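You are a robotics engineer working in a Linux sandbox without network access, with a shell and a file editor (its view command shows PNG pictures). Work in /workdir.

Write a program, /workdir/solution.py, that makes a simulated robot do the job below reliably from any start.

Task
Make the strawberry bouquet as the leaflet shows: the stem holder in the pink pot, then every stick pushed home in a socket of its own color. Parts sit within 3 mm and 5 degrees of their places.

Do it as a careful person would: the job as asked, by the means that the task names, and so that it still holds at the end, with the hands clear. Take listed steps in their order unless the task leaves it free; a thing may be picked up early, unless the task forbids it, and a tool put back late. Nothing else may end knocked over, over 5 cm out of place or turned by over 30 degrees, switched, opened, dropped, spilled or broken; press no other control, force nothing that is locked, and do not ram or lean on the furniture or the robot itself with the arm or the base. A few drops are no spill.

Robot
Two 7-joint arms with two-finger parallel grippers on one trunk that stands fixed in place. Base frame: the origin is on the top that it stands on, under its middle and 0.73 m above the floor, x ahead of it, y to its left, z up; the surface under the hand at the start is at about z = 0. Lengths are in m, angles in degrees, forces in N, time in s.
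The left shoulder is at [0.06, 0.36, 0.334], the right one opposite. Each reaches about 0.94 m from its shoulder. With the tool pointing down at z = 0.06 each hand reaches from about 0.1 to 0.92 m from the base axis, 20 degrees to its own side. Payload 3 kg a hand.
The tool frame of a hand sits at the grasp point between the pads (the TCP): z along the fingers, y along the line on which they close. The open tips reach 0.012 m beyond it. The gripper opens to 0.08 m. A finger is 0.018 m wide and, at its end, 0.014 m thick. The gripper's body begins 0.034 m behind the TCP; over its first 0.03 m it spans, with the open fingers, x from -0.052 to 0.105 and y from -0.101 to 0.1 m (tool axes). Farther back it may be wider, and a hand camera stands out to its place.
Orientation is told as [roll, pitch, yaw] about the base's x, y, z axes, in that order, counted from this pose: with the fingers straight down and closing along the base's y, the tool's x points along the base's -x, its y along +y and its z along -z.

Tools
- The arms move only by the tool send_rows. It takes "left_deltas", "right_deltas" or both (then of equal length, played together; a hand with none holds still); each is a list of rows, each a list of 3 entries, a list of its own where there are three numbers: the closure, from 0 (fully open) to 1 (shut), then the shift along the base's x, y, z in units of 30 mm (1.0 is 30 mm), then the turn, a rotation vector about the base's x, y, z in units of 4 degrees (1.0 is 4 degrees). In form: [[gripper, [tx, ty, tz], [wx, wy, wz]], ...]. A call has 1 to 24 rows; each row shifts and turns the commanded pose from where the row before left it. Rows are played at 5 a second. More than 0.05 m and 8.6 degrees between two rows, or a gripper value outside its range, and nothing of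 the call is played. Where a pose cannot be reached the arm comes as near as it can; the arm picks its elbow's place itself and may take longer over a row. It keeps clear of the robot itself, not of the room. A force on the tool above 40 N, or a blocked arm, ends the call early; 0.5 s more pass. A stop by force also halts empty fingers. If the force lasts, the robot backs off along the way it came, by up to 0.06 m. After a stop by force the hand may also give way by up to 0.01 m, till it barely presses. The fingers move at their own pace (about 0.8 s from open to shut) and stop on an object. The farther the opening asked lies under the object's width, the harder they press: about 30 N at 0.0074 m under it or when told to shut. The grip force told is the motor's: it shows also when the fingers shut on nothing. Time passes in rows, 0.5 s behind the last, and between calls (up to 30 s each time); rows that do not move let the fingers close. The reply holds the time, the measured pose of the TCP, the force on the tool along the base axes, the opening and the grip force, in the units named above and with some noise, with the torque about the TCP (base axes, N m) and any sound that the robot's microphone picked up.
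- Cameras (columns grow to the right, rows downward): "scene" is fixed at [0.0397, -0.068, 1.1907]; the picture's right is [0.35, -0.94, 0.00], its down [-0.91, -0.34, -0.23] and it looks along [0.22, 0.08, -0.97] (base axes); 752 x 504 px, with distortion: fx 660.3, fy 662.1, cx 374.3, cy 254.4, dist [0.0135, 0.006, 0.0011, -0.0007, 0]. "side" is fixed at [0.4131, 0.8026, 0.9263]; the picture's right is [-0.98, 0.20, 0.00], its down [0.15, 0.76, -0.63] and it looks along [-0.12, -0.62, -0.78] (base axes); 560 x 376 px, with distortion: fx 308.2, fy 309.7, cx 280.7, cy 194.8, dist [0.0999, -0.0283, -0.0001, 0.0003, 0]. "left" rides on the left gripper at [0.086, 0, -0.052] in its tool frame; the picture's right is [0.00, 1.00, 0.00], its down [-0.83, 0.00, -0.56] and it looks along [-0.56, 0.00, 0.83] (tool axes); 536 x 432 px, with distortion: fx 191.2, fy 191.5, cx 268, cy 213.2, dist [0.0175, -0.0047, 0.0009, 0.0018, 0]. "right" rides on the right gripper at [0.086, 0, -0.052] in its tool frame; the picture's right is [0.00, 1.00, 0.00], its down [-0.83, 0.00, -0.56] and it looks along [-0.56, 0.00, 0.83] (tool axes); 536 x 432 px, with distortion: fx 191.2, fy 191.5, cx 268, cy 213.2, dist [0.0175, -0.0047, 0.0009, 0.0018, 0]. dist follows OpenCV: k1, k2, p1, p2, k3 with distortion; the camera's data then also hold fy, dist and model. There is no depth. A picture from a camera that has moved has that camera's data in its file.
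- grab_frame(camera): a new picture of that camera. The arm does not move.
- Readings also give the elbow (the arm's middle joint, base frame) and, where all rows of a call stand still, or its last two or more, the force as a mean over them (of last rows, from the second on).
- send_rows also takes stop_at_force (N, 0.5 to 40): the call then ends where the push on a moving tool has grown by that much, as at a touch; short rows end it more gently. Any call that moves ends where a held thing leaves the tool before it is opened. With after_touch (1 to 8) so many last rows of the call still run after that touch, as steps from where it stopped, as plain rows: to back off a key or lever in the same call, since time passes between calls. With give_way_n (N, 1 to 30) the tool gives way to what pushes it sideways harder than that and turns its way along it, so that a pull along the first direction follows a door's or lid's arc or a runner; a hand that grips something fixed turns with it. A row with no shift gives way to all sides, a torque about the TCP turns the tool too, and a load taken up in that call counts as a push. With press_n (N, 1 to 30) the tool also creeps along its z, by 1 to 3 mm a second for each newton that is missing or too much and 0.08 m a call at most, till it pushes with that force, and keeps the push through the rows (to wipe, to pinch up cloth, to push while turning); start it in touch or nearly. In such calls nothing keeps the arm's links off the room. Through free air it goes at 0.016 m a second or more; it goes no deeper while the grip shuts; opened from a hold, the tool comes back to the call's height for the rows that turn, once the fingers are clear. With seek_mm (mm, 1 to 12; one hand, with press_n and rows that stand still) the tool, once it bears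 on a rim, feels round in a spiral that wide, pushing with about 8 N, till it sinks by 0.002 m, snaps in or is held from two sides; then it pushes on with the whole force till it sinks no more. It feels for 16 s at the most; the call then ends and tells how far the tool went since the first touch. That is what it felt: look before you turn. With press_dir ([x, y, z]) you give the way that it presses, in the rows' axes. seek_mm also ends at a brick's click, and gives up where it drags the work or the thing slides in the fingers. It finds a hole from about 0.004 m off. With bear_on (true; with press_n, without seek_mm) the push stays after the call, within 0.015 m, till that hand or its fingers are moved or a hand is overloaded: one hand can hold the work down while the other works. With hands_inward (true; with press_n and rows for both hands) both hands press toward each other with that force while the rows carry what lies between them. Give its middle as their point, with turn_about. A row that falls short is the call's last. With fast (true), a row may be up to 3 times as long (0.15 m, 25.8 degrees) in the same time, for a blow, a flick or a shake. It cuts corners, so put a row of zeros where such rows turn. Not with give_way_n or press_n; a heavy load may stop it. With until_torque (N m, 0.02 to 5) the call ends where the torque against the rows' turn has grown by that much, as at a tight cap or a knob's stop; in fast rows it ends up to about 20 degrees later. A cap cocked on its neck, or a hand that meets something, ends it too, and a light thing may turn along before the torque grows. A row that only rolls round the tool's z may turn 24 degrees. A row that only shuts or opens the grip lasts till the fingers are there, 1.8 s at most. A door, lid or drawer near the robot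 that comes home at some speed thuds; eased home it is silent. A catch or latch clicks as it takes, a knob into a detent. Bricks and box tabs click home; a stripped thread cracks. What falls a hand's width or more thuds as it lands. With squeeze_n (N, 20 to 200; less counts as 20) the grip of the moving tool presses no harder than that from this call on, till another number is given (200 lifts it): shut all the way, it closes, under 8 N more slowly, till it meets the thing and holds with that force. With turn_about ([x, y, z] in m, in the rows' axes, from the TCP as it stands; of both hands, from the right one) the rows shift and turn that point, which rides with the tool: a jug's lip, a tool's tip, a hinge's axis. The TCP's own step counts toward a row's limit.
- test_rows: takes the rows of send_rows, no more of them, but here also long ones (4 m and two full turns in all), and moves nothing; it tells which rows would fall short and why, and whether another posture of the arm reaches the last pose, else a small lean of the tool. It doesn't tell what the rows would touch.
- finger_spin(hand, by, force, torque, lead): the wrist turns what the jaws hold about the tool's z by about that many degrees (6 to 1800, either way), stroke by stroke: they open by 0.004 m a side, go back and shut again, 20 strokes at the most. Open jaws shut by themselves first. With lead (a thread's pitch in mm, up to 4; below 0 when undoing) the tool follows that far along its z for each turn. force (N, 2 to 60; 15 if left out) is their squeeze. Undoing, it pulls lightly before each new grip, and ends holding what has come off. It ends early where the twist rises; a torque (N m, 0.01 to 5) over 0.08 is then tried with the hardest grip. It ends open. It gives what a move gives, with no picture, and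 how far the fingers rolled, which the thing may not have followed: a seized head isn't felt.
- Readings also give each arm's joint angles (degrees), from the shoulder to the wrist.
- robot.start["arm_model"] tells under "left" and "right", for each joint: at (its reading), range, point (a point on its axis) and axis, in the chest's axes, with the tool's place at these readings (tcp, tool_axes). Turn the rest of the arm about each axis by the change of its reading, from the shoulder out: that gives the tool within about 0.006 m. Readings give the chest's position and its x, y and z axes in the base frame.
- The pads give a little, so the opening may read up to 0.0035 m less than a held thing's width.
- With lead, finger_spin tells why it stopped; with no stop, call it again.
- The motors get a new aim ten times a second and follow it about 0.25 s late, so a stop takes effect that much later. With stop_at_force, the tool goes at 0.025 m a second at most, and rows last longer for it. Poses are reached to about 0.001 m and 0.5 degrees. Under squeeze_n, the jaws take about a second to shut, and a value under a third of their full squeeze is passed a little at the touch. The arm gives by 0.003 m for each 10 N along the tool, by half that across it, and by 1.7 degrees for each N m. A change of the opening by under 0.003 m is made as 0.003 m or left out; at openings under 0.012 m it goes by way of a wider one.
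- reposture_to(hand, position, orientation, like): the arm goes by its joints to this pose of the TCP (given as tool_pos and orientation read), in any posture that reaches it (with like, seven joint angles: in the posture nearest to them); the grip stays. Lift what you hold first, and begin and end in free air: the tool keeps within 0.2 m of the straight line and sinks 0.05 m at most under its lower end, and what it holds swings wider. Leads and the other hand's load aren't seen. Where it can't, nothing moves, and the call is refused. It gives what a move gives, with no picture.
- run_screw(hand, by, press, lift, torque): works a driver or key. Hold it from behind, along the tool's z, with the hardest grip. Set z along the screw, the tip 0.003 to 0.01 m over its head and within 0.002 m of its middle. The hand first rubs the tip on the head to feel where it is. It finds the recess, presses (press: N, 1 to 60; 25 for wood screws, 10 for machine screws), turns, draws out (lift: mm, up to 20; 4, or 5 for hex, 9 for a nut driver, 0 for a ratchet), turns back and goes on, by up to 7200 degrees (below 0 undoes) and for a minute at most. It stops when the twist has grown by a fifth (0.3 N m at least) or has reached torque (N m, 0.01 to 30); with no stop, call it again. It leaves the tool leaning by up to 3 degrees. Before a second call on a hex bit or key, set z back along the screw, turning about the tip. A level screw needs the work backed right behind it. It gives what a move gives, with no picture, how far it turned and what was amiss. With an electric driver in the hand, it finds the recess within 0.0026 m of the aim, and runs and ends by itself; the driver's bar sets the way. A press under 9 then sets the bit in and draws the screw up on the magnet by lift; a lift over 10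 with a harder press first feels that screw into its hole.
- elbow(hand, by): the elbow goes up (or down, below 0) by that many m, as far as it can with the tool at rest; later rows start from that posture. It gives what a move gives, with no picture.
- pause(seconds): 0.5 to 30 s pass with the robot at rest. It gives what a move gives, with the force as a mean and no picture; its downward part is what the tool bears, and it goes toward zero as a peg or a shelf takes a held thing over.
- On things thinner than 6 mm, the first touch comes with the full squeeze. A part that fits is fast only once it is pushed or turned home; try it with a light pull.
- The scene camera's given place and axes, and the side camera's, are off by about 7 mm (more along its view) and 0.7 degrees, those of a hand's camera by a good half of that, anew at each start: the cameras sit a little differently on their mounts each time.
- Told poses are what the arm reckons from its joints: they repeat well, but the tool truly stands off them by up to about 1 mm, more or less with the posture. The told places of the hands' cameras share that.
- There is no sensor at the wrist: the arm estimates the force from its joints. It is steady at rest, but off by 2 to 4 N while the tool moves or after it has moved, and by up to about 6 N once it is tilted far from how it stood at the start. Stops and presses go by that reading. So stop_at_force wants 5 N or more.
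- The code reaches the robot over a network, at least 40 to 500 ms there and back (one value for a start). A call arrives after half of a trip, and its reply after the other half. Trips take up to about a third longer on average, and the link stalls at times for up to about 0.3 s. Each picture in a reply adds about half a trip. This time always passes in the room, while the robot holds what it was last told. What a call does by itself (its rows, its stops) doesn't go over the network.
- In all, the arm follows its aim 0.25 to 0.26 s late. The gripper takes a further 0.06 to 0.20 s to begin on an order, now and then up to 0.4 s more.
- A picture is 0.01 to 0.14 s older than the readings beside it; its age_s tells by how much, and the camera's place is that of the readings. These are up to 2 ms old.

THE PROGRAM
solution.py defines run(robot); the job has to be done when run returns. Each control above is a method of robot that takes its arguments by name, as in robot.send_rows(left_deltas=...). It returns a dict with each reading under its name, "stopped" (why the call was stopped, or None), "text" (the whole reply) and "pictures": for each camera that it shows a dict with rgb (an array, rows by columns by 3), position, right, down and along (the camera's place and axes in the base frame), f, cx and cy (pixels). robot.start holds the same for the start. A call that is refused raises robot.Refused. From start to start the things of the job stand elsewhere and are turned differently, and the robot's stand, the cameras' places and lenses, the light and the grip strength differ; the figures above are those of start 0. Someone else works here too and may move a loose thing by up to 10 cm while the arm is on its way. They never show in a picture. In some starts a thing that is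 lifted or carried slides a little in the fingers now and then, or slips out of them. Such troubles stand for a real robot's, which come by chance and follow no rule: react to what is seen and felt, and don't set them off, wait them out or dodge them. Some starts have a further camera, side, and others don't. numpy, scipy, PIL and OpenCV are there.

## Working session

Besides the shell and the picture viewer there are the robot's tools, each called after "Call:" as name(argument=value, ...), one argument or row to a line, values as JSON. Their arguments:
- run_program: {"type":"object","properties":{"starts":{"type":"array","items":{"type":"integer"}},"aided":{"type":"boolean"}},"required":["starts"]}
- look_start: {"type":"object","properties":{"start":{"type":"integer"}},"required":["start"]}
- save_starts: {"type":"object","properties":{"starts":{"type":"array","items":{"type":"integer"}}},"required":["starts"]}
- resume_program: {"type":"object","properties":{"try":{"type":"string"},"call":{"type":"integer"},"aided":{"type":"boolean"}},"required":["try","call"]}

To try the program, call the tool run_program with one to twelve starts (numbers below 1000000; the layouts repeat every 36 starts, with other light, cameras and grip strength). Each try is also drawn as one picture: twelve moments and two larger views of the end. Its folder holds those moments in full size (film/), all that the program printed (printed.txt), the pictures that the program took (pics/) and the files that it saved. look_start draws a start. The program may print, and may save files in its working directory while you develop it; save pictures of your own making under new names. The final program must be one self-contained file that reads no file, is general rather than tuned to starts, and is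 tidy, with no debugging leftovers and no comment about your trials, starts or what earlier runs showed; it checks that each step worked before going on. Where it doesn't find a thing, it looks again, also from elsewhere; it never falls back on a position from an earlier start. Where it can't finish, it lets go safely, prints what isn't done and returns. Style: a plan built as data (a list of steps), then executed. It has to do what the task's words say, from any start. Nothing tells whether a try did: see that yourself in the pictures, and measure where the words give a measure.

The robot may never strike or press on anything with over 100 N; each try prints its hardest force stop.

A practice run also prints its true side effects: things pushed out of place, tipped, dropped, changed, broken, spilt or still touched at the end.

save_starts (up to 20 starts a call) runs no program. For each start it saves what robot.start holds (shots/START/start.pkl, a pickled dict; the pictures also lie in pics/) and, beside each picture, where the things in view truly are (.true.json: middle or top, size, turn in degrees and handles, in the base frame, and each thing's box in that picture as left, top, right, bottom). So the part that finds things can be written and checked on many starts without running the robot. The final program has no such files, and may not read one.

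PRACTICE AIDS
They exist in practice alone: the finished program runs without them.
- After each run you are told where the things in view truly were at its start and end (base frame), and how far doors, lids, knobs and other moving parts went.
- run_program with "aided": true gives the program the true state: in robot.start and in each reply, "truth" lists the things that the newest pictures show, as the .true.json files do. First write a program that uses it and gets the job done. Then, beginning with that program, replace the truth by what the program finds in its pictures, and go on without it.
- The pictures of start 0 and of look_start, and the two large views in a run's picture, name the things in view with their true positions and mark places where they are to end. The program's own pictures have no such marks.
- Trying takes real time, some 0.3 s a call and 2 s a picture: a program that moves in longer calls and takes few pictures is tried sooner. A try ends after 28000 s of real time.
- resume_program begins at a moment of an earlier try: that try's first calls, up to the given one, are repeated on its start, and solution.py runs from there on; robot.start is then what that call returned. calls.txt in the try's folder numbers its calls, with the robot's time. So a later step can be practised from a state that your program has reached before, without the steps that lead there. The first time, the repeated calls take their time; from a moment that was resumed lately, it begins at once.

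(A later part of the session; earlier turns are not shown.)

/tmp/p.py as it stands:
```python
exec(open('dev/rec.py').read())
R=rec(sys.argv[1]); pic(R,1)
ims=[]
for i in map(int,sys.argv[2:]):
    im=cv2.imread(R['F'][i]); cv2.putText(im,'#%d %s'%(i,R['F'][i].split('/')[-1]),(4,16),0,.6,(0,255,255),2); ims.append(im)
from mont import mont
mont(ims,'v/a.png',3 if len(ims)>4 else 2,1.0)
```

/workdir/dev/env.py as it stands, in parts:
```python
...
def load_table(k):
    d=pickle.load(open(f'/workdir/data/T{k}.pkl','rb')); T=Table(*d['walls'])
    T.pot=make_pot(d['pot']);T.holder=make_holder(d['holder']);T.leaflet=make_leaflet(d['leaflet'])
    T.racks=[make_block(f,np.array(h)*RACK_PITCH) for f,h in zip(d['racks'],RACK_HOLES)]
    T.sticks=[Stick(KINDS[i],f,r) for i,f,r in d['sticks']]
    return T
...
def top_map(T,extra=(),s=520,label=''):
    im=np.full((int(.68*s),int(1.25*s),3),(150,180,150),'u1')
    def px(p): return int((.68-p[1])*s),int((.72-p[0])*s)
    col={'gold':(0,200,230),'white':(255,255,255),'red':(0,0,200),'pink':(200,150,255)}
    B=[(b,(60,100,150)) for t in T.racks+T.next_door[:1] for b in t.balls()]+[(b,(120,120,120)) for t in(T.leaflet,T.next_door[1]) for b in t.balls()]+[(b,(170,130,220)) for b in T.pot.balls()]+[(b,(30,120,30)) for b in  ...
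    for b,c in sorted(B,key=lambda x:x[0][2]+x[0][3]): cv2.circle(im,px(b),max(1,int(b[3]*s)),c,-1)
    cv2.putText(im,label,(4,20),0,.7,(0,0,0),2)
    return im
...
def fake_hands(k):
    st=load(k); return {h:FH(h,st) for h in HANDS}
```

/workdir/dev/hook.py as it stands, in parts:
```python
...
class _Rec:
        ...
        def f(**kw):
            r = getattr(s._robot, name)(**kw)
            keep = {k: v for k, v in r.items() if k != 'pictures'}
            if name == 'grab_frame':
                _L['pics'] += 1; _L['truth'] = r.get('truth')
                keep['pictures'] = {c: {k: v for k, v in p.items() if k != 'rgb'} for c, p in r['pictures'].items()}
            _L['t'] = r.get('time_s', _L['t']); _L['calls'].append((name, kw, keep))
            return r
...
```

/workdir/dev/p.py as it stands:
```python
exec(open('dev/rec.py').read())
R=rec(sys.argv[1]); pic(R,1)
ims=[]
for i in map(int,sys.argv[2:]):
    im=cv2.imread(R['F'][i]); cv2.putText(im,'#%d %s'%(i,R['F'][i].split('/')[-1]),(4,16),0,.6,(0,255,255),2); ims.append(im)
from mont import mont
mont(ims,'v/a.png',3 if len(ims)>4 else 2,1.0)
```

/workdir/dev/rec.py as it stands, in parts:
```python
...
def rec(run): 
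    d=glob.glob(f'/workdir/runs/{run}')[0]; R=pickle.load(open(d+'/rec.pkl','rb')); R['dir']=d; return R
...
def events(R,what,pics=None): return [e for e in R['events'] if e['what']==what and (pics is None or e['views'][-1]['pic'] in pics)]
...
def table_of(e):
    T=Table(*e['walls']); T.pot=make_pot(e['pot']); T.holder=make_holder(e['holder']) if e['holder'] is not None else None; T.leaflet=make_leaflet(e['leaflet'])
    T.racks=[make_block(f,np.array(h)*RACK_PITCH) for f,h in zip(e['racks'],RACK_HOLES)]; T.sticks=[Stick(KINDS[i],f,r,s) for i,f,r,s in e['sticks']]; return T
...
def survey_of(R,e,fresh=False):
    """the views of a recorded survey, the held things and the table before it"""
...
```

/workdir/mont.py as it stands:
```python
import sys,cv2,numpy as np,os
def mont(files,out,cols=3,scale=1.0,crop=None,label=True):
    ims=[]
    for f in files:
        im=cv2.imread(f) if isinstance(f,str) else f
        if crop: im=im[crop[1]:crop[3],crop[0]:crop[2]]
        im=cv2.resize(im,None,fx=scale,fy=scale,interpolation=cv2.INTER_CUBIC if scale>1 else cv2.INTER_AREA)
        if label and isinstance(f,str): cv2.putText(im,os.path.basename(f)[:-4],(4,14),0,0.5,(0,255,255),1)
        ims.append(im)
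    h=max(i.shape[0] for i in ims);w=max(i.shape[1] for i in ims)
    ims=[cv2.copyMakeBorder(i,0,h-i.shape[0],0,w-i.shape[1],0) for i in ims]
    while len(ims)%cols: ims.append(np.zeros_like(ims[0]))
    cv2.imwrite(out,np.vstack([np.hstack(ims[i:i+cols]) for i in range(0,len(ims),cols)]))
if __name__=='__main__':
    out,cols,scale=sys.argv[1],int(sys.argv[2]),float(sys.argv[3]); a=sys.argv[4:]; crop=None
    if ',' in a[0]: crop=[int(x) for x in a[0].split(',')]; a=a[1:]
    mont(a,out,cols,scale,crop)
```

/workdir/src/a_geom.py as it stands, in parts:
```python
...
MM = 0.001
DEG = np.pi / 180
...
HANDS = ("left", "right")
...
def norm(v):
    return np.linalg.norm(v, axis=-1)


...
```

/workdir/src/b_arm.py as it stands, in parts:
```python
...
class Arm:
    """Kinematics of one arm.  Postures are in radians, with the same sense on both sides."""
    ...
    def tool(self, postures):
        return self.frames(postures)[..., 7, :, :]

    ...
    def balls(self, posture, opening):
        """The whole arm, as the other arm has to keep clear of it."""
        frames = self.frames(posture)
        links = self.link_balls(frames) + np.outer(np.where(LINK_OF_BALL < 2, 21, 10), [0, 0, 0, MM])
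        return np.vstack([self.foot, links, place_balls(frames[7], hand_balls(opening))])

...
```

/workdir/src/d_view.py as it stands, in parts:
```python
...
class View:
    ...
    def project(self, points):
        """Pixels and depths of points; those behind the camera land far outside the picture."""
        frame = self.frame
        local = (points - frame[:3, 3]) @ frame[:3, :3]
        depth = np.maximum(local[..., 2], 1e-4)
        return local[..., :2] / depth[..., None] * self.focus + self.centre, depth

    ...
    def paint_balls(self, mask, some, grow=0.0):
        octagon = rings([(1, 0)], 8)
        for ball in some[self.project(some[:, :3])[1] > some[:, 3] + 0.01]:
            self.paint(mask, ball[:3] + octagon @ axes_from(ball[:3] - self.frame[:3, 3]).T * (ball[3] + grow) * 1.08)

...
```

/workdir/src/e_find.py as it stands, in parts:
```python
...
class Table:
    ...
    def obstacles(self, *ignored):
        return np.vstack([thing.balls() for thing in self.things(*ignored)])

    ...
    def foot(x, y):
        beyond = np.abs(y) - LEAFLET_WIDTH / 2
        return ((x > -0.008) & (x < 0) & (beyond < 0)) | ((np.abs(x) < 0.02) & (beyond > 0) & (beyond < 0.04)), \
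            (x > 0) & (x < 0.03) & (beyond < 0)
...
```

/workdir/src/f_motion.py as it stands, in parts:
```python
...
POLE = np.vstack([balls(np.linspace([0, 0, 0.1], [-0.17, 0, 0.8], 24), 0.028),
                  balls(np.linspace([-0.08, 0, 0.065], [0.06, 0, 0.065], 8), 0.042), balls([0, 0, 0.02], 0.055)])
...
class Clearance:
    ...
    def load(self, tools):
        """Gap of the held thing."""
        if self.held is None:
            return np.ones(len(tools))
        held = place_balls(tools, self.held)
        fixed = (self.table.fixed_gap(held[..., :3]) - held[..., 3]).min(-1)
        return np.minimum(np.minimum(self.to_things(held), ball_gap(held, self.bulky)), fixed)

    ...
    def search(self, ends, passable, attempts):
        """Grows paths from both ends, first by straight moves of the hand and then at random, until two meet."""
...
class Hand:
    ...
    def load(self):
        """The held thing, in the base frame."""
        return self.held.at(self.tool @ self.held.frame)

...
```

View /workdir/v/a.png

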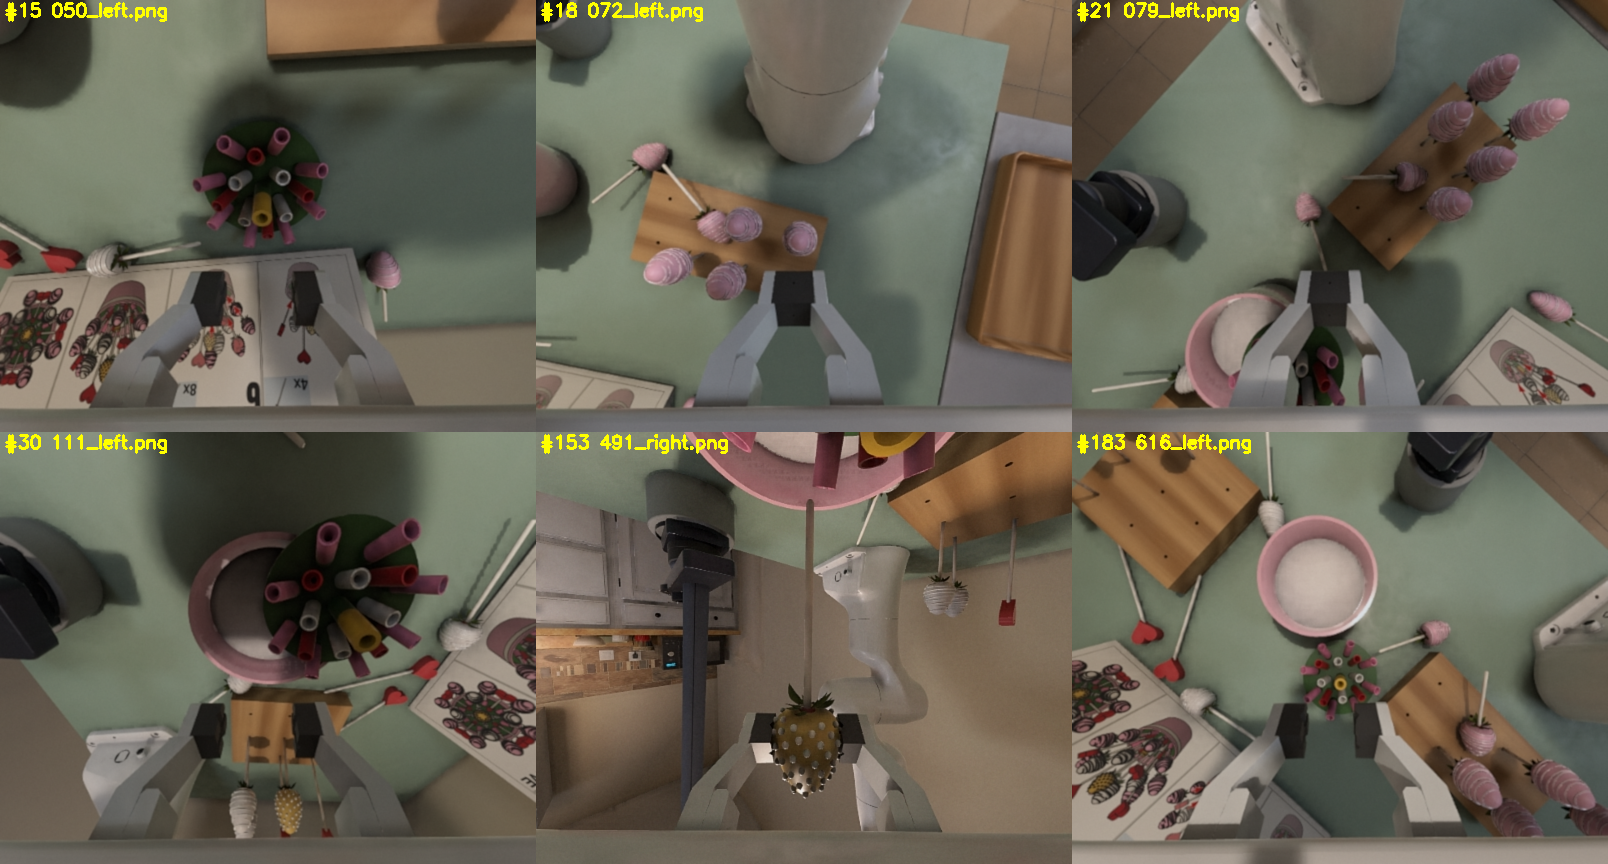

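```bash
cd /workdir && cat > dev/t_slips.py <<'E'
exec(open('dev/rec.py').read())
import re
for d in sorted(sum([glob.glob('runs/%s*'%p) for p in sys.argv[1:]],[])):
    if not os.path.exists(d+'/rec.pkl'): continue
    R=pickle.load(open(d+'/rec.pkl','rb')); L=open(d+'/log.txt').read().split('\n'); out=[]; n=0
    for i,l in enumerate(L):
        m=re.search(r'(PICK|TAKE) (\w+) (\w+) .* set \[(\d+),(-?\d+).* call (\d+)',l)
        if m: last=m; n+=m[1]=='PICK'
        m=re.search(r'the (\w+) hand has lost',l)
        if m:
            h=m[1]; C=R['calls']; j=int(last[6]); t0=None
            for j in range(int(last[6]),len(C)):
                c,kw,rep=C[j]
                if c=='grab_frame': continue
                if t0 is None and rep[last[2]+'_grip_force']>10: t0=rep['time_s']
                if t0 and rep[h+'_opening']<.0012: break
            out.append('%s %s %s +%.0fs %s z%.2f'%(last[1][0],last[3],'H' if last[4]=='0' else 'S',rep['time_s']-(t0 or 0),c[:4],rep.get(h+'_tool_pos',[0,0,0])[2]))
    print(d[5:],n,' | '.join(out))
E
python3 dev/t_slips.py 02 03 2>&1 | cut -c1-300
```

```text
029_start58 0 
030_start63 19 
030_start66 18 
030_start67 18 
030_start94 24 
031_start108 18 
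031_start110 19 P pink S +4s send z0.09
031_start113 19 P pink S +8s repo z0.23
031_start68 18 
031_start69 18 
031_start70 18 
031_start71 18 
031_start97 19 
032_start110 2 
032_start28 1 
032_start8 2 P holder H +2s send z0.08
032_start9 1 
033_start23 1 
034_start145 18 
034_start146 18 
034_start147 19 
034_start149 18 
034_start150 19 T red S +133s repo z0.28
034_start152 20 
034_start153 17 
034_start154 18 P pink H +520s repo z0.53
034_start167 19 
034_start169 18 
034_start172 19 P pink S +4s send z0.10
035_start148 19 
035_start149 19 
035_start150 18 
035_start153 19 
035_start154 20 P white S +2s send z0.06
035_start172 23 P pink S +2s send z0.07
036_start187 19 
036_start191 21 P pink H +307s repo z0.53
036_start192 7 P white H +89s repo z0.53
036_start193 36 P pink H +259s send z0.10 | P pink H +2s send z0.09 | P pink H +3s send z0.10
036_start194 20 
036_start195 19 
036_start199 34 P holder H +13s repo z0.17 | P gold S +2s send z0.07 | P red S +13s repo z0.30 | P red S +10s repo z0.25
036_start200 20 P pink S +3s send z0.07
036_start202 11 
036_start209 20 P pink S +4s send z0.11
```

```bash
cd /workdir && cat > /tmp/a.py <<'E'
exec(open('dev/rec.py').read())
for k in (0,5,12,22):
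    H=fake_hands(k); T=load_table(k)
    print(k,[h.arm.tool(h.posture)[:3,3] for h in H.values()],'walls',np.round([T.right,T.left,T.front],3),T.middle, [h.arm.foot[:,:] for h in H.values()][1].tolist() if k==0 else '')
E
python3 /tmp/a.py; cat src/b_arm.py | sed -n 1,60p; grep -n "^[A-Z]\|SURVEY\|PICK\|INSERT\|TAKE\|SET DOWN\|DRAG\|DRAW" runs/036_start202/log.txt | cut -c1-115 | head -40
```

```text
0 [array([0.573, 0.464, 0.525]), array([ 0.58 , -0.344,  0.534])] walls [-0.664  0.588  0.752] [0.007 0.005 0.   ] [[0.06, -0.3599, 0.02, 0.105], [0.06, -0.3599, 0.09, 0.08], [-0.010000000000000009, -0.3599, 0.04, 0.105]]
5 [array([0.573, 0.464, 0.525]), array([ 0.58 , -0.345,  0.534])] walls [-0.76   0.488  0.748] [ 0.003 -0.095  0.   ] 
12 [array([0.573, 0.464, 0.525]), array([ 0.58 , -0.345,  0.534])] walls [-0.656  0.584  0.752] [0.007 0.001 0.   ] 
22 [array([0.573, 0.464, 0.525]), array([ 0.58 , -0.345,  0.534])] walls [-0.716  0.536  0.756] [ 0.011 -0.047  0.   ] 
# ---------------------------------------------------------------------------- the arms

TOOL_DOWN = np.diag([-1.0, 1.0, -1.0])
FULL_OPENING = 80 * MM
JOINT_OFFSETS = np.array([[0, 0, 0], [0, 0, 0], [0, 0, 0], [82.5, 0, 316], [-82.5, 0, 384],
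                          [0, 0, 0], [-88, 0, 107], [0, 0, 100]]) * MM
# Balls (link, x, y, z, radius) that wrap the links of the right arm; the left is its mirror image.
LINK_BALLS = np.array([
    [0, 0, 0, -165, 62], [0, 0, -10, -110, 64], [0, 0, -35, -55, 64], [0, 0, -68, 0, 64],
    [1, 0, 20, 0, 64], [1, 0, 68, 0, 64], [1, 0, 35, 55, 64], [1, 0, 10, 110, 62], [1, 0, 0, 165, 60],
    [2, 0, 0, 220, 60], [2, 30, 15, 270, 62], [2, 82, 55, 316, 60],
    [3, 0, -55, 0, 60], [3, 0, 0, 0, 58], [3, -45, -20, 45, 62], [3, -82, 0, 95, 60],
    [4, 0, 0, -235, 58], [4, 0, 25, -185, 52], [4, 0, 60, -140, 42], [4, 0, 82, -95, 40],
    [4, 0, 88, -50, 44], [4, 0, 78, 0, 52], [4, 0, 30, 0, 56],
    [5, 0, -5, 0, 54], [5, -45, 0, -15, 54], [5, -88, 0, -35, 50], [5, -88, 0, 0, 50], [5, -88, 0, 35, 48]])
LINK_OF_BALL = LINK_BALLS[:, 0]
# Boxes of the gripper in the tool frame, mirrored in y: body, collar, block, camera, stalk, wrist.
BODY_BOXES = np.array([
    [-21, 21, -103, 103, -125, -34], [-30, 30, -40, 40, -115, -70], [-53, -20, -19, 19, -87, -45],
    [74, 112, -15, 15, -86, -51], [20, 80, -6, 6, -103, -70], [-45, 45, -45, 45, -165, -111],
    [-26, 26, -95, 95, -163, -118]]) * MM
# Boxes of a finger, with y counted from its pad.
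FINGER_BOXES = np.array([[-9, 9, 0, 14, -6, 12], [-10, 10, 1, 20, -18, -6], [-11, 11, 4, 27, -36, -18]]) * MM
BODY_CORNERS, FINGER_CORNERS = (np.vstack([grid(box[:2], box[2:4], box[4:]) for box in boxes])
                                for boxes in (BODY_BOXES, FINGER_BOXES))
BODY_BALLS = np.vstack([
    balls(grid([0], span(-84, 84, 28), [-54, -80, -106]), 25), balls([[-35, 0, -58], [-35, 0, -76]], 25),
    balls([94, 0, -68], 23), balls([[35, 0, -95], [50, 0, -88], [65, 0, -81]], 10),
    balls([0, 0, -138], 52), balls([[0, -68, -140], [0, 68, -140]], 30)]) * MM
FINGER_BALLS = np.array([[0, 7, 4, 11], [0, 10, -8, 11], [0, 16, -20, 12], [0, 17, -30, 12]]) * MM
LEAN_BACK = -45 * DEG  # with the upper arm farther back, the robot may pick another posture than the one asked for
# The camera's frame (right, down, along) in the tool frame, as built.
CAMERA_MOUNT = pose([0.0863, 0, -0.052], spin(1, -34 * DEG) @ spin(2, 90 * DEG))


def both_fingers(points, opening):
    """Points or balls of one finger, for both fingers at one or more openings."""
    one = points + np.multiply.outer(opening, np.eye(points.shape[1])[1] / 2)[..., None, :]
    return np.concatenate([one, one * (1 - 2 * np.eye(points.shape[1])[1])], -2)


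def hand_balls(opening):
    return np.vstack([BODY_BALLS, both_fingers(FINGER_BALLS, opening)])


def hand_gaps(tools, opening, things, way_in=0.0, shut_to=None):
    """Least distance of the fingers and of the body from the balls, for each tool pose.

    way_in adds the room swept while coming in along the tool's z, shut_to that swept by closing.
    """
    fingers, body = np.full((2, len(tools)), 0.04)
    outer, inner = (np.broadcast_to(gap, len(tools)).astype(np.float32) / 2
                    for gap in (opening, opening if shut_to is None else shut_to))
    chunk = max(1, 200000 // max(len(things), 1))
    for first in range(0, len(tools), chunk):
        local = place(invert(tools[first:first + chunk]), things[:, :3]).astype(np.float32)
        x, y, z = local[..., 0], np.abs(local[..., 1]), local[..., 2]
        reach = things[:, 3] + 0.04
        which, ball = np.nonzero((x > -0.053 - reach) & (x < 0.112 + reach) & (y < 0.103 + reach)
                                 & (z < 0.012 + reach) & (z > -0.165 - way_in - reach))
1:51 SURVEY pics 1-14 sticks 17 loose 9 planted 0 seated False
2:51   PICK left holder [.449,.06,.0] set [0,0,0,0,0,0,0] cost 0.1 exit 1 call 38
7:88   SET DOWN [.316,-.096,.097] call 48
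10:97   PICK right white [.273,-.402,.119] set [0,40,210,0,4,0,8] cost 1.0 exit 1 call 53
12:Setback: a thing is not where it was seen.
13:182 SURVEY pics 19-32 sticks 17 loose 9 planted 0 seated True
14:182   PICK left white [.328,-.277,.12] set [0,40,30,0,4,0,8] cost 1.5 exit 1 call 97
17:238   SET DOWN [.392,.438,.02] call 108
19:301 SURVEY pics 34-47 sticks 17 loose 10 planted 0 seated True
20:301   PICK left white [.27,-.341,.12] set [0,40,0,0,4,0,8] cost 1.8 exit 1 call 149
23:354   SET DOWN [.439,.403,.021] call 162
25:414 SURVEY pics 49-62 sticks 17 loose 11 planted 0 seated True
26:414   PICK right white [.273,-.402,.12] set [0,40,270,0,4,0,8] cost 1.2 exit 1 call 203
29:461   SET DOWN [.441,-.456,.022] call 212
31:520 SURVEY pics 64-77 sticks 17 loose 12 planted 0 seated True
32:520 DRAG left gold [.212,-.425,.016] by [-.009,.12,.0] z [-.43,-.25,-.87] cost 12.6 call 253
34:618 SURVEY pics 79-92 sticks 16 loose 11 planted 0 seated True
35:618   PICK left gold [.147,-.428,.013] set [89,100,-164,7,9,1,7] cost 10.4 exit 1 call 305
38:Another way is needed: the left hand was held up (refused: out of reach).
39:648   PICK left gold [.147,-.428,.013] set [90,105,-153,14,8,-1,8] cost 14.6 exit 1 call 316
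44:Setback: a thing is caught where it lies.
45:721 SURVEY pics 97-110 sticks 15 loose 10 planted 0 seated True
46:Setback: the next thing is not in sight.
47:782 SURVEY pics 111-124 sticks 15 loose 10 planted 0 seated True
48:Setback: the next thing is not in sight.
49:837 SURVEY pics 125-138 sticks 15 loose 10 planted 0 seated True
50:Setback: the next thing is not in sight.
51:891 SURVEY pics 139-152 sticks 15 loose 10 planted 0 seated True
52:Setback: the next thing is not in sight.
53:942 SURVEY pics 153-166 sticks 16 loose 11 planted 0 seated True
54:Setback: the next thing is not in sight.
55:996 SURVEY pics 167-180 sticks 15 loose 10 planted 0 seated True
56:Setback: the next thing is not in sight.
57:1052 SURVEY pics 181-194 sticks 15 loose 10 planted 0 seated True
58:Setback: the next thing is not in sight.
59:1112 SURVEY pics 195-208 sticks 15 loose 10 planted 0 seated True
60:Setback: the next thing is not in sight.
61:1164 SURVEY pics 209-222 sticks 16 loose 11 planted 0 seated True
62:Setback: the next thing is not in sight.
63:1220 SURVEY pics 223-236 sticks 15 loose 10 planted 0 seated True
```

```bash
cd /workdir && sed -n 32,45p runs/036_start202/log.txt | cut -c1-150; python3 dev/p.py 036_start202 72 78 87 93 95 96 105 106 120
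```

```text
520 DRAG left gold [.212,-.425,.016] by [-.009,.12,.0] z [-.43,-.25,-.87] cost 12.6 call 253
547     see#78 gold  ev 0.67 [.57,.88,.73] d [-0.7,0.1,-0.5] 1deg 
618 SURVEY pics 79-92 sticks 16 loose 11 planted 0 seated True
618   PICK left gold [.147,-.428,.013] set [89,100,-164,7,9,1,7] cost 10.4 exit 1 call 305
641     see#93 gold  ev 0.61 [.49,.85,.5] d [-1.3,0.2,1.6] 1deg 
644     see#94 gold  ev 0.57 [.45,.81,.5] d [-0.2,-0.8,-0.1] 0deg 
Another way is needed: the left hand was held up (refused: out of reach).
648   PICK left gold [.147,-.428,.013] set [90,105,-153,14,8,-1,8] cost 14.6 exit 1 call 316
650     see#95 gold  ev 0.61 [.49,.86,.5] d [-1.1,0.4,1.0] 1deg 
653     see#96 gold  ev 0.53 [.47,.65,.5] d [-0.4,-0.2,0.6] 0deg 
657     shut 2.9 of 4.0 grips 27.3 0.1
660     touch short 64.2
Setback: a thing is caught where it lies.
721 SURVEY pics 97-110 sticks 15 loose 10 planted 0 seated True
```

View /workdir/v/a.png

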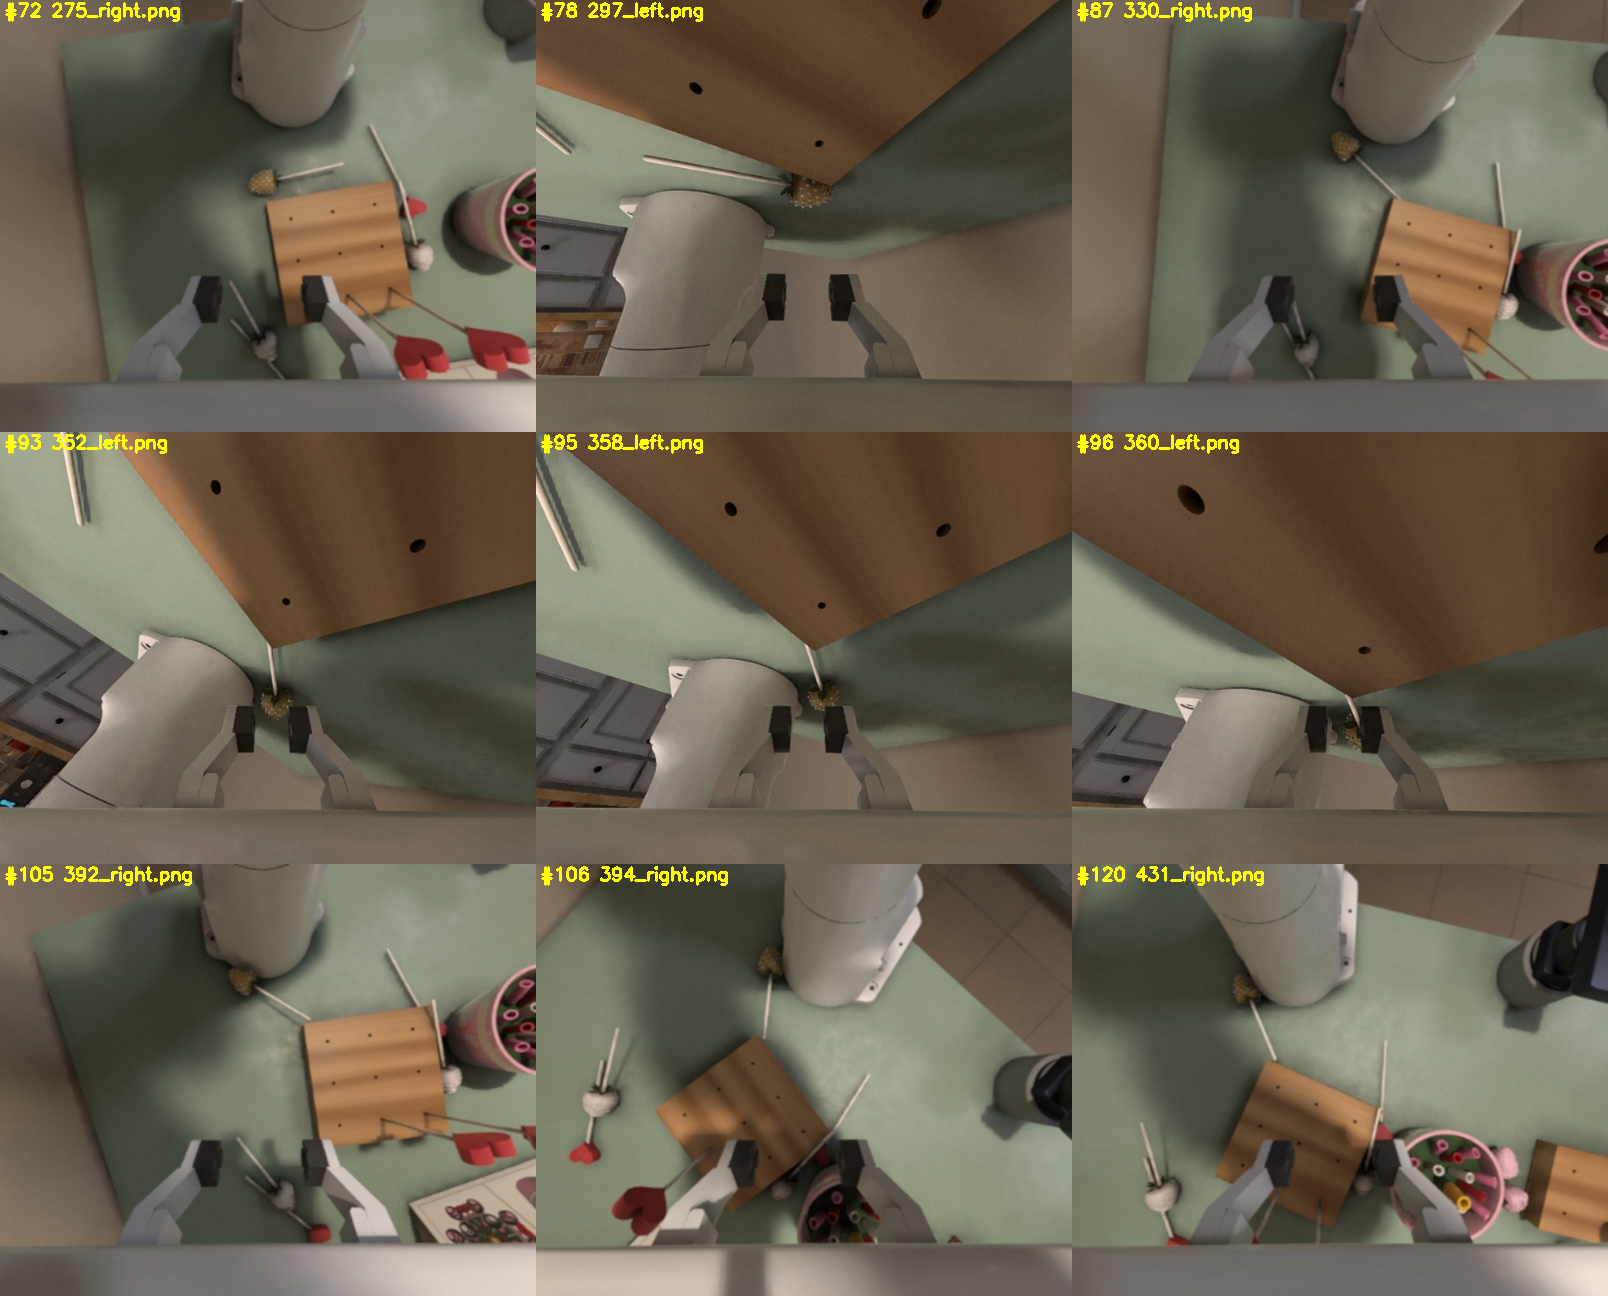

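```bash
cd /workdir && sed -n 60,174p src/b_arm.py | grep -n "foot" ; cat dev/cl.py; python3 dev/cl.py 036_start202 262 268 | cut -c1-260; python3 dev/cl.py 036_start202 309 326 | cut -c1-300; grep -h -A3 DRAG runs/0[23]*/log.txt | grep -A3 "DRAG" | grep "DRAG\|PICK" | cut -c1-120
```

```text
20:        self.foot = balls(self.shoulder * [1, 1, 0] + [[0, 0, 0.02], [0, 0, 0.09], [-0.07, 0, 0.04]],
44:        return np.vstack([self.foot, links, place_balls(frames[7], hand_balls(opening))])
import pickle,sys,numpy as np
R=pickle.load(open(f'runs/{sys.argv[1]}/rec.pkl','rb'))
for i in range(int(sys.argv[2]),int(sys.argv[3])):
    c,kw,r=R['calls'][i]
    if c=='grab_frame': print(i+1,c,kw['camera']); continue
    h=kw.get('hand') or ('left' if 'left_deltas' in kw else 'right'); d=kw.get(h+'_deltas')
    print(i+1,r['time_s'],c[:6],h,d and (len(d),round(d[0][0],2),(np.sum([x[1] for x in d],0)*30).round(1).tolist()),{k:v for k,v in kw.items() if k[-2:]=='_n' or 'force' in k},r[h+'_tool_pos'],r[h+'_force'],r[h+'_opening'],str(r['stopped'] or '')[:90])
263 558.8 send_r left (24, 0.7, [-7.2, 95.7, 0.0]) {'stop_at_force': 15, 'press_n': 5} [0.2029, -0.3305, 0.0335] [-1.5, -4.2, 5.3] 0.0242 
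264 560.7 send_r left (6, 0.7, [-1.8, 23.9, 0.0]) {'stop_at_force': 15, 'press_n': 5} [0.201, -0.3063, 0.0334] [-1.4, -4.9, 6.7] 0.0242 
265 564.2 send_r left (8, 0.7, [29.4, 17.0, 61.2]) {'stop_at_force': 20} [0.2305, -0.2894, 0.0935] [-2.7, 0.4, 0.7] 0.0242 
266 565.5 repost left None {} [0.2303, -0.289, 0.2234] [-0.9, -0.2, 0.3] 0.0242 
267 567.1 repost left None {} [0.2948, -0.2698, 0.388] [-1.9, -1.1, -1.4] 0.0242 
268 569.2 repost left None {} [0.4811, -0.1154, 0.305] [-2.2, -0.8, -0.5] 0.0242 
310 640.3 repost left None {} [0.2302, -0.3643, 0.1468] [-2.8, -1.8, -0.4] 0.0183 
311 641.3 repost left None {} [0.2309, -0.3647, 0.0877] [-1.1, -1.6, 0.7] 0.0183 
312 grab_frame left
313 644.1 send_r left (9, 0.78, [-16.0, 2.7, -41.1]) {'stop_at_force': 7} [0.2146, -0.3628, 0.0457] [-1.0, -1.8, 0.6] 0.0183 
314 grab_frame left
315 645.7 send_r left (5, 0.78, [-9.0, 2.3, -22.3]) {'stop_at_force': 7} [0.2115, -0.3612, 0.0374] [-2.1, -2.4, 0.9] 0.0183 
316 648.5 send_r left (6, 0.78, [19.4, -3.5, 50.3]) {'stop_at_force': 20} [0.2303, -0.3646, 0.0878] [-1.6, -1.0, 0.5] 0.0183 
317 650.8 repost left None {} [0.2233, -0.3482, 0.0891] [-1.2, -1.2, 0.7] 0.0183 
318 grab_frame left
319 653.6 send_r left (9, 0.78, [-12.1, -5.2, -42.4]) {'stop_at_force': 7} [0.2115, -0.3536, 0.0462] [-0.7, -0.7, 1.3] 0.0183 
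320 grab_frame left
321 655.6 send_r left (5, 0.78, [-7.3, -2.7, -22.8]) {'stop_at_force': 7} [0.204, -0.3556, 0.0233] [-1.1, -2.6, 1.4] 0.0183 
322 657.6 send_r left (1, 1.0, [0.0, 0.0, 0.0]) {'squeeze_n': 30} [0.2041, -0.356, 0.0236] [-1.5, -2.0, 0.1] 0.0029 
323 660.7 send_r left (22, 1.0, [0.0, 0.0, 110.0]) {'stop_at_force': 15} [0.2032, -0.3555, 0.0694] [1.5, -1.6, -1.3] 0.0029 stopped in row 12 (left hand): the force on the tool changed by as much as was asked; the 
324 663.4 send_r left (10, 1.0, [0.9, -0.5, -45.8]) {'stop_at_force': 7} [0.2047, -0.3576, 0.0244] [-2.9, -1.0, 1.6] 0.0029 
325 664.7 send_r left (1, 0.84, [0.0, 0.0, 0.0]) {'squeeze_n': 200} [0.2045, -0.3571, 0.0232] [-1.9, -1.3, -1.4] 0.0128 
326 668.1 send_r left (7, 0.84, [18.8, 8.9, 65.9]) {'stop_at_force': 20} [0.2241, -0.3481, 0.0894] [-0.9, -1.3, 0.4] 0.0128 
59 DRAG right red [.529,-.432,.006] by [.04,.005,.0] z [.0,.0,-1.0] cost 4.2 call 38
136 DRAG left pink [.491,.242,.016] by [.014,.037,.0] z [.0,.0,-1.0] cost 1.9 call 77
218 DRAG left white [.35,-.218,.016] by [.066,.046,.0] z [.09,-.15,-.98] cost 6.3 call 120
307 DRAG left red [.281,-.21,.007] by [-.026,.031,.0] z [.0,.0,-1.0] cost 7.0 call 164
393 DRAG left pink [.399,.158,.016] by [.027,.029,.0] z [.0,.0,-1.0] cost 2.2 call 208
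494 DRAG left gold [.212,-.425,.016] by [-.009,.12,.0] z [-.43,-.25,-.87] cost 12.7 call 250
446 DRAG left white [.224,-.322,.016] by [-.091,.078,.0] z [-.3,-.17,-.94] cost 9.4 call 222
549   PICK left white [.188,-.276,.016] set [0,-82,-31,12,4,0,8] cost 8.0 exit 1 call 275
835 DRAG right red [.395,-.218,.007] by [.022,-.034,.0] z [-.24,.24,-.94] cost 13.1 call 408
945   PICK right red [.414,-.248,.007] set [0,-89,-90,29,7,3,8] cost 12.6 exit 1 call 461
111 DRAG left gold [.227,-.226,.015] by [-.04,-.003,.0] z [.0,.0,-1.0] cost 6.3 call 65
187   PICK left gold [.187,-.23,.015] set [33,85,150,-2,5,0,8] cost 4.7 exit 1 call 111
921 DRAG right pink [.264,.103,.017] by [-.04,.001,.0] z [.0,-.34,-.94] cost 8.0 call 479
1011   PICK right pink [.225,.105,.017] set [70,90,195,0,2,0,9] cost 5.0 exit 1 call 531
521 DRAG right pink [.346,.002,.017] by [.04,-.001,.0] z [.09,-.33,-.94] cost 5.4 call 271
603   PICK right red [.391,-.447,.147] set [0,10,180,0,4,0,8] cost 0.6 exit 1 call 321
2394 DRAG right red [.332,-.013,.007] by [.04,.004,.0] z [-.43,.25,-.87] cost 13.3 call 1166
2511 DRAG right red [.365,-.009,.007] by [.035,.019,.0] z [-.24,.24,-.94] cost 11.0 call 1219
2630   PICK right red [.396,.009,.007] set [32,-80,-90,4,9,-1,8] cost 8.9 exit 2 call 1276
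520 DRAG left gold [.212,-.425,.016] by [-.009,.12,.0] z [-.43,-.25,-.87] cost 12.6 call 253
618   PICK left gold [.147,-.428,.013] set [89,100,-164,7,9,1,7] cost 10.4 exit 1 call 305
211 DRAG left red [.211,-.231,.007] by [-.02,.035,.0] z [.17,.0,-.98] cost 5.6 call 105
298   PICK left gold [.328,-.29,.119] set [0,0,315,0,4,0,8] cost 0.7 exit 1 call 150
707 DRAG right red [.483,-.158,.01] by [-.002,-.04,.0] z [.0,.0,-1.0] cost 8.1 call 365
789   PICK right red [.481,-.198,.01] set [77,89,82,2,8,-4,6] cost 9.3 exit 2 call 418
```

```bash
cd /workdir && cat > /tmp/a.py <<'E'
exec(open('dev/rec.py').read())
R=rec('036_start202'); S=events(R,'survey'); T=table_of(S[5]); print(S[5]['calls'])
A={h:Arm(h,R['start']) for h in HANDS}
for n in (315,321,322,323,324):
    rep=R['calls'][n-1][2]; q={h:np.array(rep[h+'_joint angles'])*DEG*A[h].sense for h in HANDS}
    L=A['left'].balls(q['left'],.004); O=A['right'].balls(q['right'],.05)
    def g(a,b):
        d=norm(a[:,None,:3]-b[:,:3])-a[:,None,3]-b[:,3]; i,j=np.unravel_index(d.argmin(),d.shape); return '%.0f(%d,%s)'%(d.min()*1e3,i,b[j,:3])
    print(n,rep['left_joint angles'],'other',g(L[3:],O),'pole',g(L[3:],POLE),'things',g(L[3:-8],T.obstacles()))
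print(R['calls'][322][2]['text'][:900])
print(A['left'].low/DEG,A['left'].high/DEG)
E
python3 /tmp/a.py; sed -n 75,84p src/b_arm.py;  grep -h -A12 "DRAG left gold .\.212" runs/030_start94/log.txt runs/029_start58/log.txt | cut -c1-130
```

```text
305
315 [45.4, 79.4, 55.4, 57.9, -39.0, 72.5, -47.6] other 5(21,[ 0.085 -0.384  0.279]) pole 182(11,[-0.052  0.     0.313]) things 29(51,[ 0.299 -0.299  0.018])
321 [44.8, 67.0, 41.7, 78.8, -30.3, 46.2, -55.6] other 14(21,[ 0.067 -0.367  0.224]) pole 192(11,[-0.067  0.     0.374]) things 9(51,[ 0.285 -0.296  0.018])
322 [45.1, 67.0, 41.6, 78.4, -30.1, 46.7, -55.4] other 12(21,[ 0.067 -0.367  0.224]) pole 191(11,[-0.067  0.     0.374]) things 10(51,[ 0.285 -0.296  0.018])
323 [43.4, 62.1, 43.5, 81.0, -28.6, 49.2, -54.8] other 16(21,[ 0.085 -0.384  0.279]) pole 200(11,[-0.074  0.     0.404]) things 56(51,[ 0.285 -0.296  0.018])
324 [45.3, 67.1, 41.4, 77.9, -29.4, 46.9, -56.1] other 12(21,[ 0.067 -0.367  0.224]) pole 190(11,[-0.067  0.     0.374]) things 10(51,[ 0.299 -0.299  0.018])
time_s: 660.7
left_tool_pos: [0.2032, -0.3555, 0.0694]
left_orientation: [-4.8, -15.5, -141.3]
left_force: [1.5, -1.6, -1.3]
left_moment: [0.45, -0.13, -0.07]
left_opening: 0.0029
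left_grip_force: 26.9
left_joint angles: [43.4, 62.1, 43.5, 81.0, -28.6, 49.2, -54.8]
left_elbow: [0.2442, 0.1081, 0.429]
right_tool_pos: [0.5802, -0.3443, 0.5339]
right_orientation: [3.5, 3.9, -1.6]
right_force: [-0.9, -0.2, 0.5]
right_moment: [0.04, -0.19, 0.0]
right_opening: 0.0449
right_grip_force: 0.2
right_joint angles: [45.7, -4.6, -43.1, 92.0, 0.7, 95.0, 4.5]
right_elbow: [0.125, -0.3748, 0.654]
left joints allow a turn about the tool's z of: [70.0, 0.0]
chest position: [0.0, 0.0001, 0.334]
chest axes: [[1.0, 0.0, 0.0001], [0.0, 1.0, -0.0002], [-0.0001, 0.0002, 1.0]]
stopped in row 12 (left hand): the force on the tool changed by as much as was asked; the commanded pose now lies on the row's line, as fa
[-164.  -99. -164.    6. -164.  -26. -119.] [164.  99. 164. 174. 164. 179. 209.]
        self.sense = np.array([-1, 1, -1, 1, -1, 1, -1]) if name == "left" else np.ones(7)
        self.shoulder = np.array(model["point"][0]) + start["chest position"]
        self.low, self.high = np.sort(np.array(model["range"]) * DEG * self.sense[:, None], 1).T
        self.low[5] = max(self.low[5], -26 * DEG)  # bent back farther, the hand comes too near the forearm
        self.foot = balls(self.shoulder * [1, 1, 0] + [[0, 0, 0.02], [0, 0, 0.09], [-0.07, 0, 0.04]],
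                          [0.105, 0.08, 0.105])

    def frames(self, postures):
        """The seven link frames and the tool frame: (..., 8, 4, 4)."""
        frame, out = pose(self.shoulder), []
494 DRAG left gold [.212,-.425,.016] by [-.009,.12,.0] z [-.43,-.25,-.87] cost 12.7 call 250
521     see#78 gold  ev 0.68 [.58,.87,.74] d [-0.8,1.0,0.3] 0deg err [-1.1,0.0,0.8] tilt 1
534    stop: stopped in row 2 (left hand): the held thing left the tool; the commanded pose is now the measured one
585 SURVEY pics 79-92 sticks 17 loose 12 planted 0 seated True
585   PICK left gold [.202,-.308,.016] set [85,110,225,0,2,0,9] cost 5.4 exit 1 call 302
601     see#93 gold  ev 0.61 [.52,.78,.5] d [0.3,-0.3,1.1] 1deg err [0.1,-0.6,0.4] tilt -1
603     see#94 gold  ev 0.54 [.43,.77,.5] d [-0.1,0.7,-0.6] 1deg err [0.0,0.0,0.2] tilt -0
608     shut 3.0 of 4.0 grips 36.6 0.1
620     see#95 gold  ev 0.64 [.61,.71,.91] d [1.3,0.4,0.0] 1deg err [-0.2,0.0,0.1] tilt -1
620   TAKE right gold [.434,.046,.4] set [0,30,180,0,4,0,8] cost 0.8 exit None call 316
627     shut 32.3 of 35.0 grips 20.9 17.2
635     hold#96 was 0.39 ev 0.55 [.41,.83,.84] at [-0.6,-0.4,2.9] tip [58.3,-1.2,100.7] err [-0.4,0.2,0.0] tilt 0 dtip [1.8,1.5,-0
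635   INSERT right 0 cost 0.0 call 324
```

```bash
cd /workdir && python3 dev/cl.py 036_start202 258 263 | cut -c1-200;  python3 dev/cl.py 030_start94 254 261 | cut -c1-200; cat > /tmp/a.py <<'E'
exec(open('dev/rec.py').read())
for k in (22,):
    T=load_table(k); cv2.imwrite('v/a.png',top_map(T,np.vstack([POLE]+[h.arm.foot for h in fake_hands(k).values()]),s=900))
E
python3 /tmp/a.py
```

```text
259 547.1 repost left None {} [0.2419, -0.4075, 0.1074] [-1.1, -2.4, -1.1] 0.0242 
260 grab_frame left
261 551.1 send_r left (15, 0.7, [-31.7, -18.2, -60.8]) {'stop_at_force': 7} [0.2097, -0.4263, 0.0464] [-2.1, -0.3, -0.6] 0.0242 
262 553.3 send_r left (5, 0.7, [0.0, 0.0, 0.0]) {'press_n': 5} [0.2102, -0.4265, 0.0421] [-1.3, -0.1, 5.3] 0.0246 
263 558.8 send_r left (24, 0.7, [-7.2, 95.7, 0.0]) {'stop_at_force': 15, 'press_n': 5} [0.2029, -0.3305, 0.0335] [-1.5, -4.2, 5.3] 0.0242 
255 519.3 repost left None {} [0.2419, -0.408, 0.2369] [0.6, -0.7, -1.4] 0.0236 
256 521.1 repost left None {} [0.2404, -0.4089, 0.1074] [0.2, -0.3, -1.1] 0.0236 
257 grab_frame left
258 524.7 send_r left (14, 0.7, [-30.3, -16.6, -60.6]) {'stop_at_force': 7} [0.2106, -0.4257, 0.047] [0.8, 0.4, -1.6] 0.0236 
259 526.2 send_r left (5, 0.7, [0.0, 0.0, 0.0]) {'press_n': 5} [0.2108, -0.4264, 0.0413] [0.7, -0.2, 4.6] 0.0239 
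260 531.6 send_r left (24, 0.7, [-6.8, 95.8, 0.0]) {'stop_at_force': 15, 'press_n': 5} [0.2029, -0.3315, 0.0408] [-0.3, -3.4, 5.0] 0.0243 
261 533.4 send_r left (6, 0.7, [-1.7, 23.9, 0.0]) {'stop_at_force': 15, 'press_n': 5} [0.2015, -0.3076, 0.0408] [-0.8, -2.4, 6.7] 0.0243 
```

View /workdir/v/a.png

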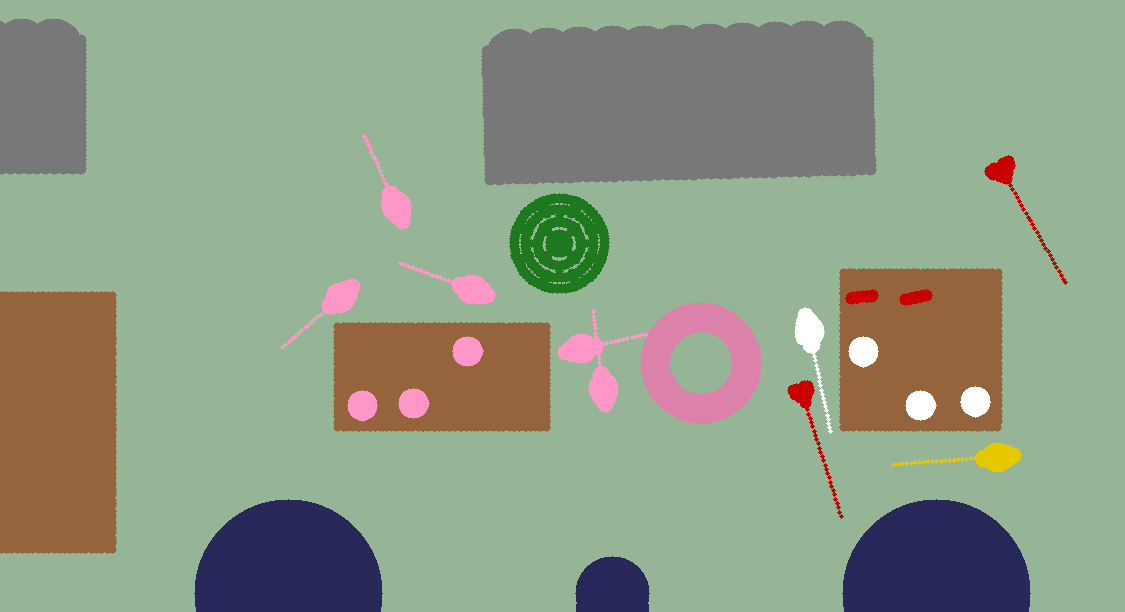

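```bash
cd /workdir && cat > /tmp/a.py <<'E'
exec(open('dev/rec.py').read())
R=rec('036_start202'); S=events(R,'survey'); ims=[]
V=survey_of(R,S[6])[0]+survey_of(R,S[7])[0]
A=Arm('right',R['start']); c=A.shoulder*[1,1,0]
new=balls(c+[[0,0,.02],[0,0,.07],[0,0,.12],[-.02,.06,0],[-.02,-.06,0],[-.09,0,.04]],[.072,.068,.064,.042,.042,.105])
for v in V:
    if v.pic in(104,105,106,107,119,120):
        m=np.ones(v.open.shape,'f4'); v.paint_balls(m,new,MM); m2=np.ones(v.open.shape,'f4'); v.paint_balls(m2,A.foot,MM)
        im=cv2.resize(np.clip(v.rgb[...,::-1]*1.3,0,255).astype('u1'),None,fx=3,fy=3,interpolation=cv2.INTER_CUBIC)
        for mm,col in((m,(0,255,0)),(m2,(0,0,255)),(v.open,(255,0,0))):
            cs,_=cv2.findContours((cv2.resize(mm,None,fx=3,fy=3)<.5).astype('u1'),cv2.RETR_LIST,cv2.CHAIN_APPROX_NONE); cv2.drawContours(im,cs,-1,col,1)
        p=v.project(c[None]+[.04,0,0])[0][0].clip([100,90],[436,342]).astype(int); ims.append(im[(p[1]-90)*3:(p[1]+90)*3,(p[0]-100)*3:(p[0]+100)*3])
mont(ims,'v/a.png',3,1.0)
E
python3 /tmp/a.py
```

```text
(no output)
```

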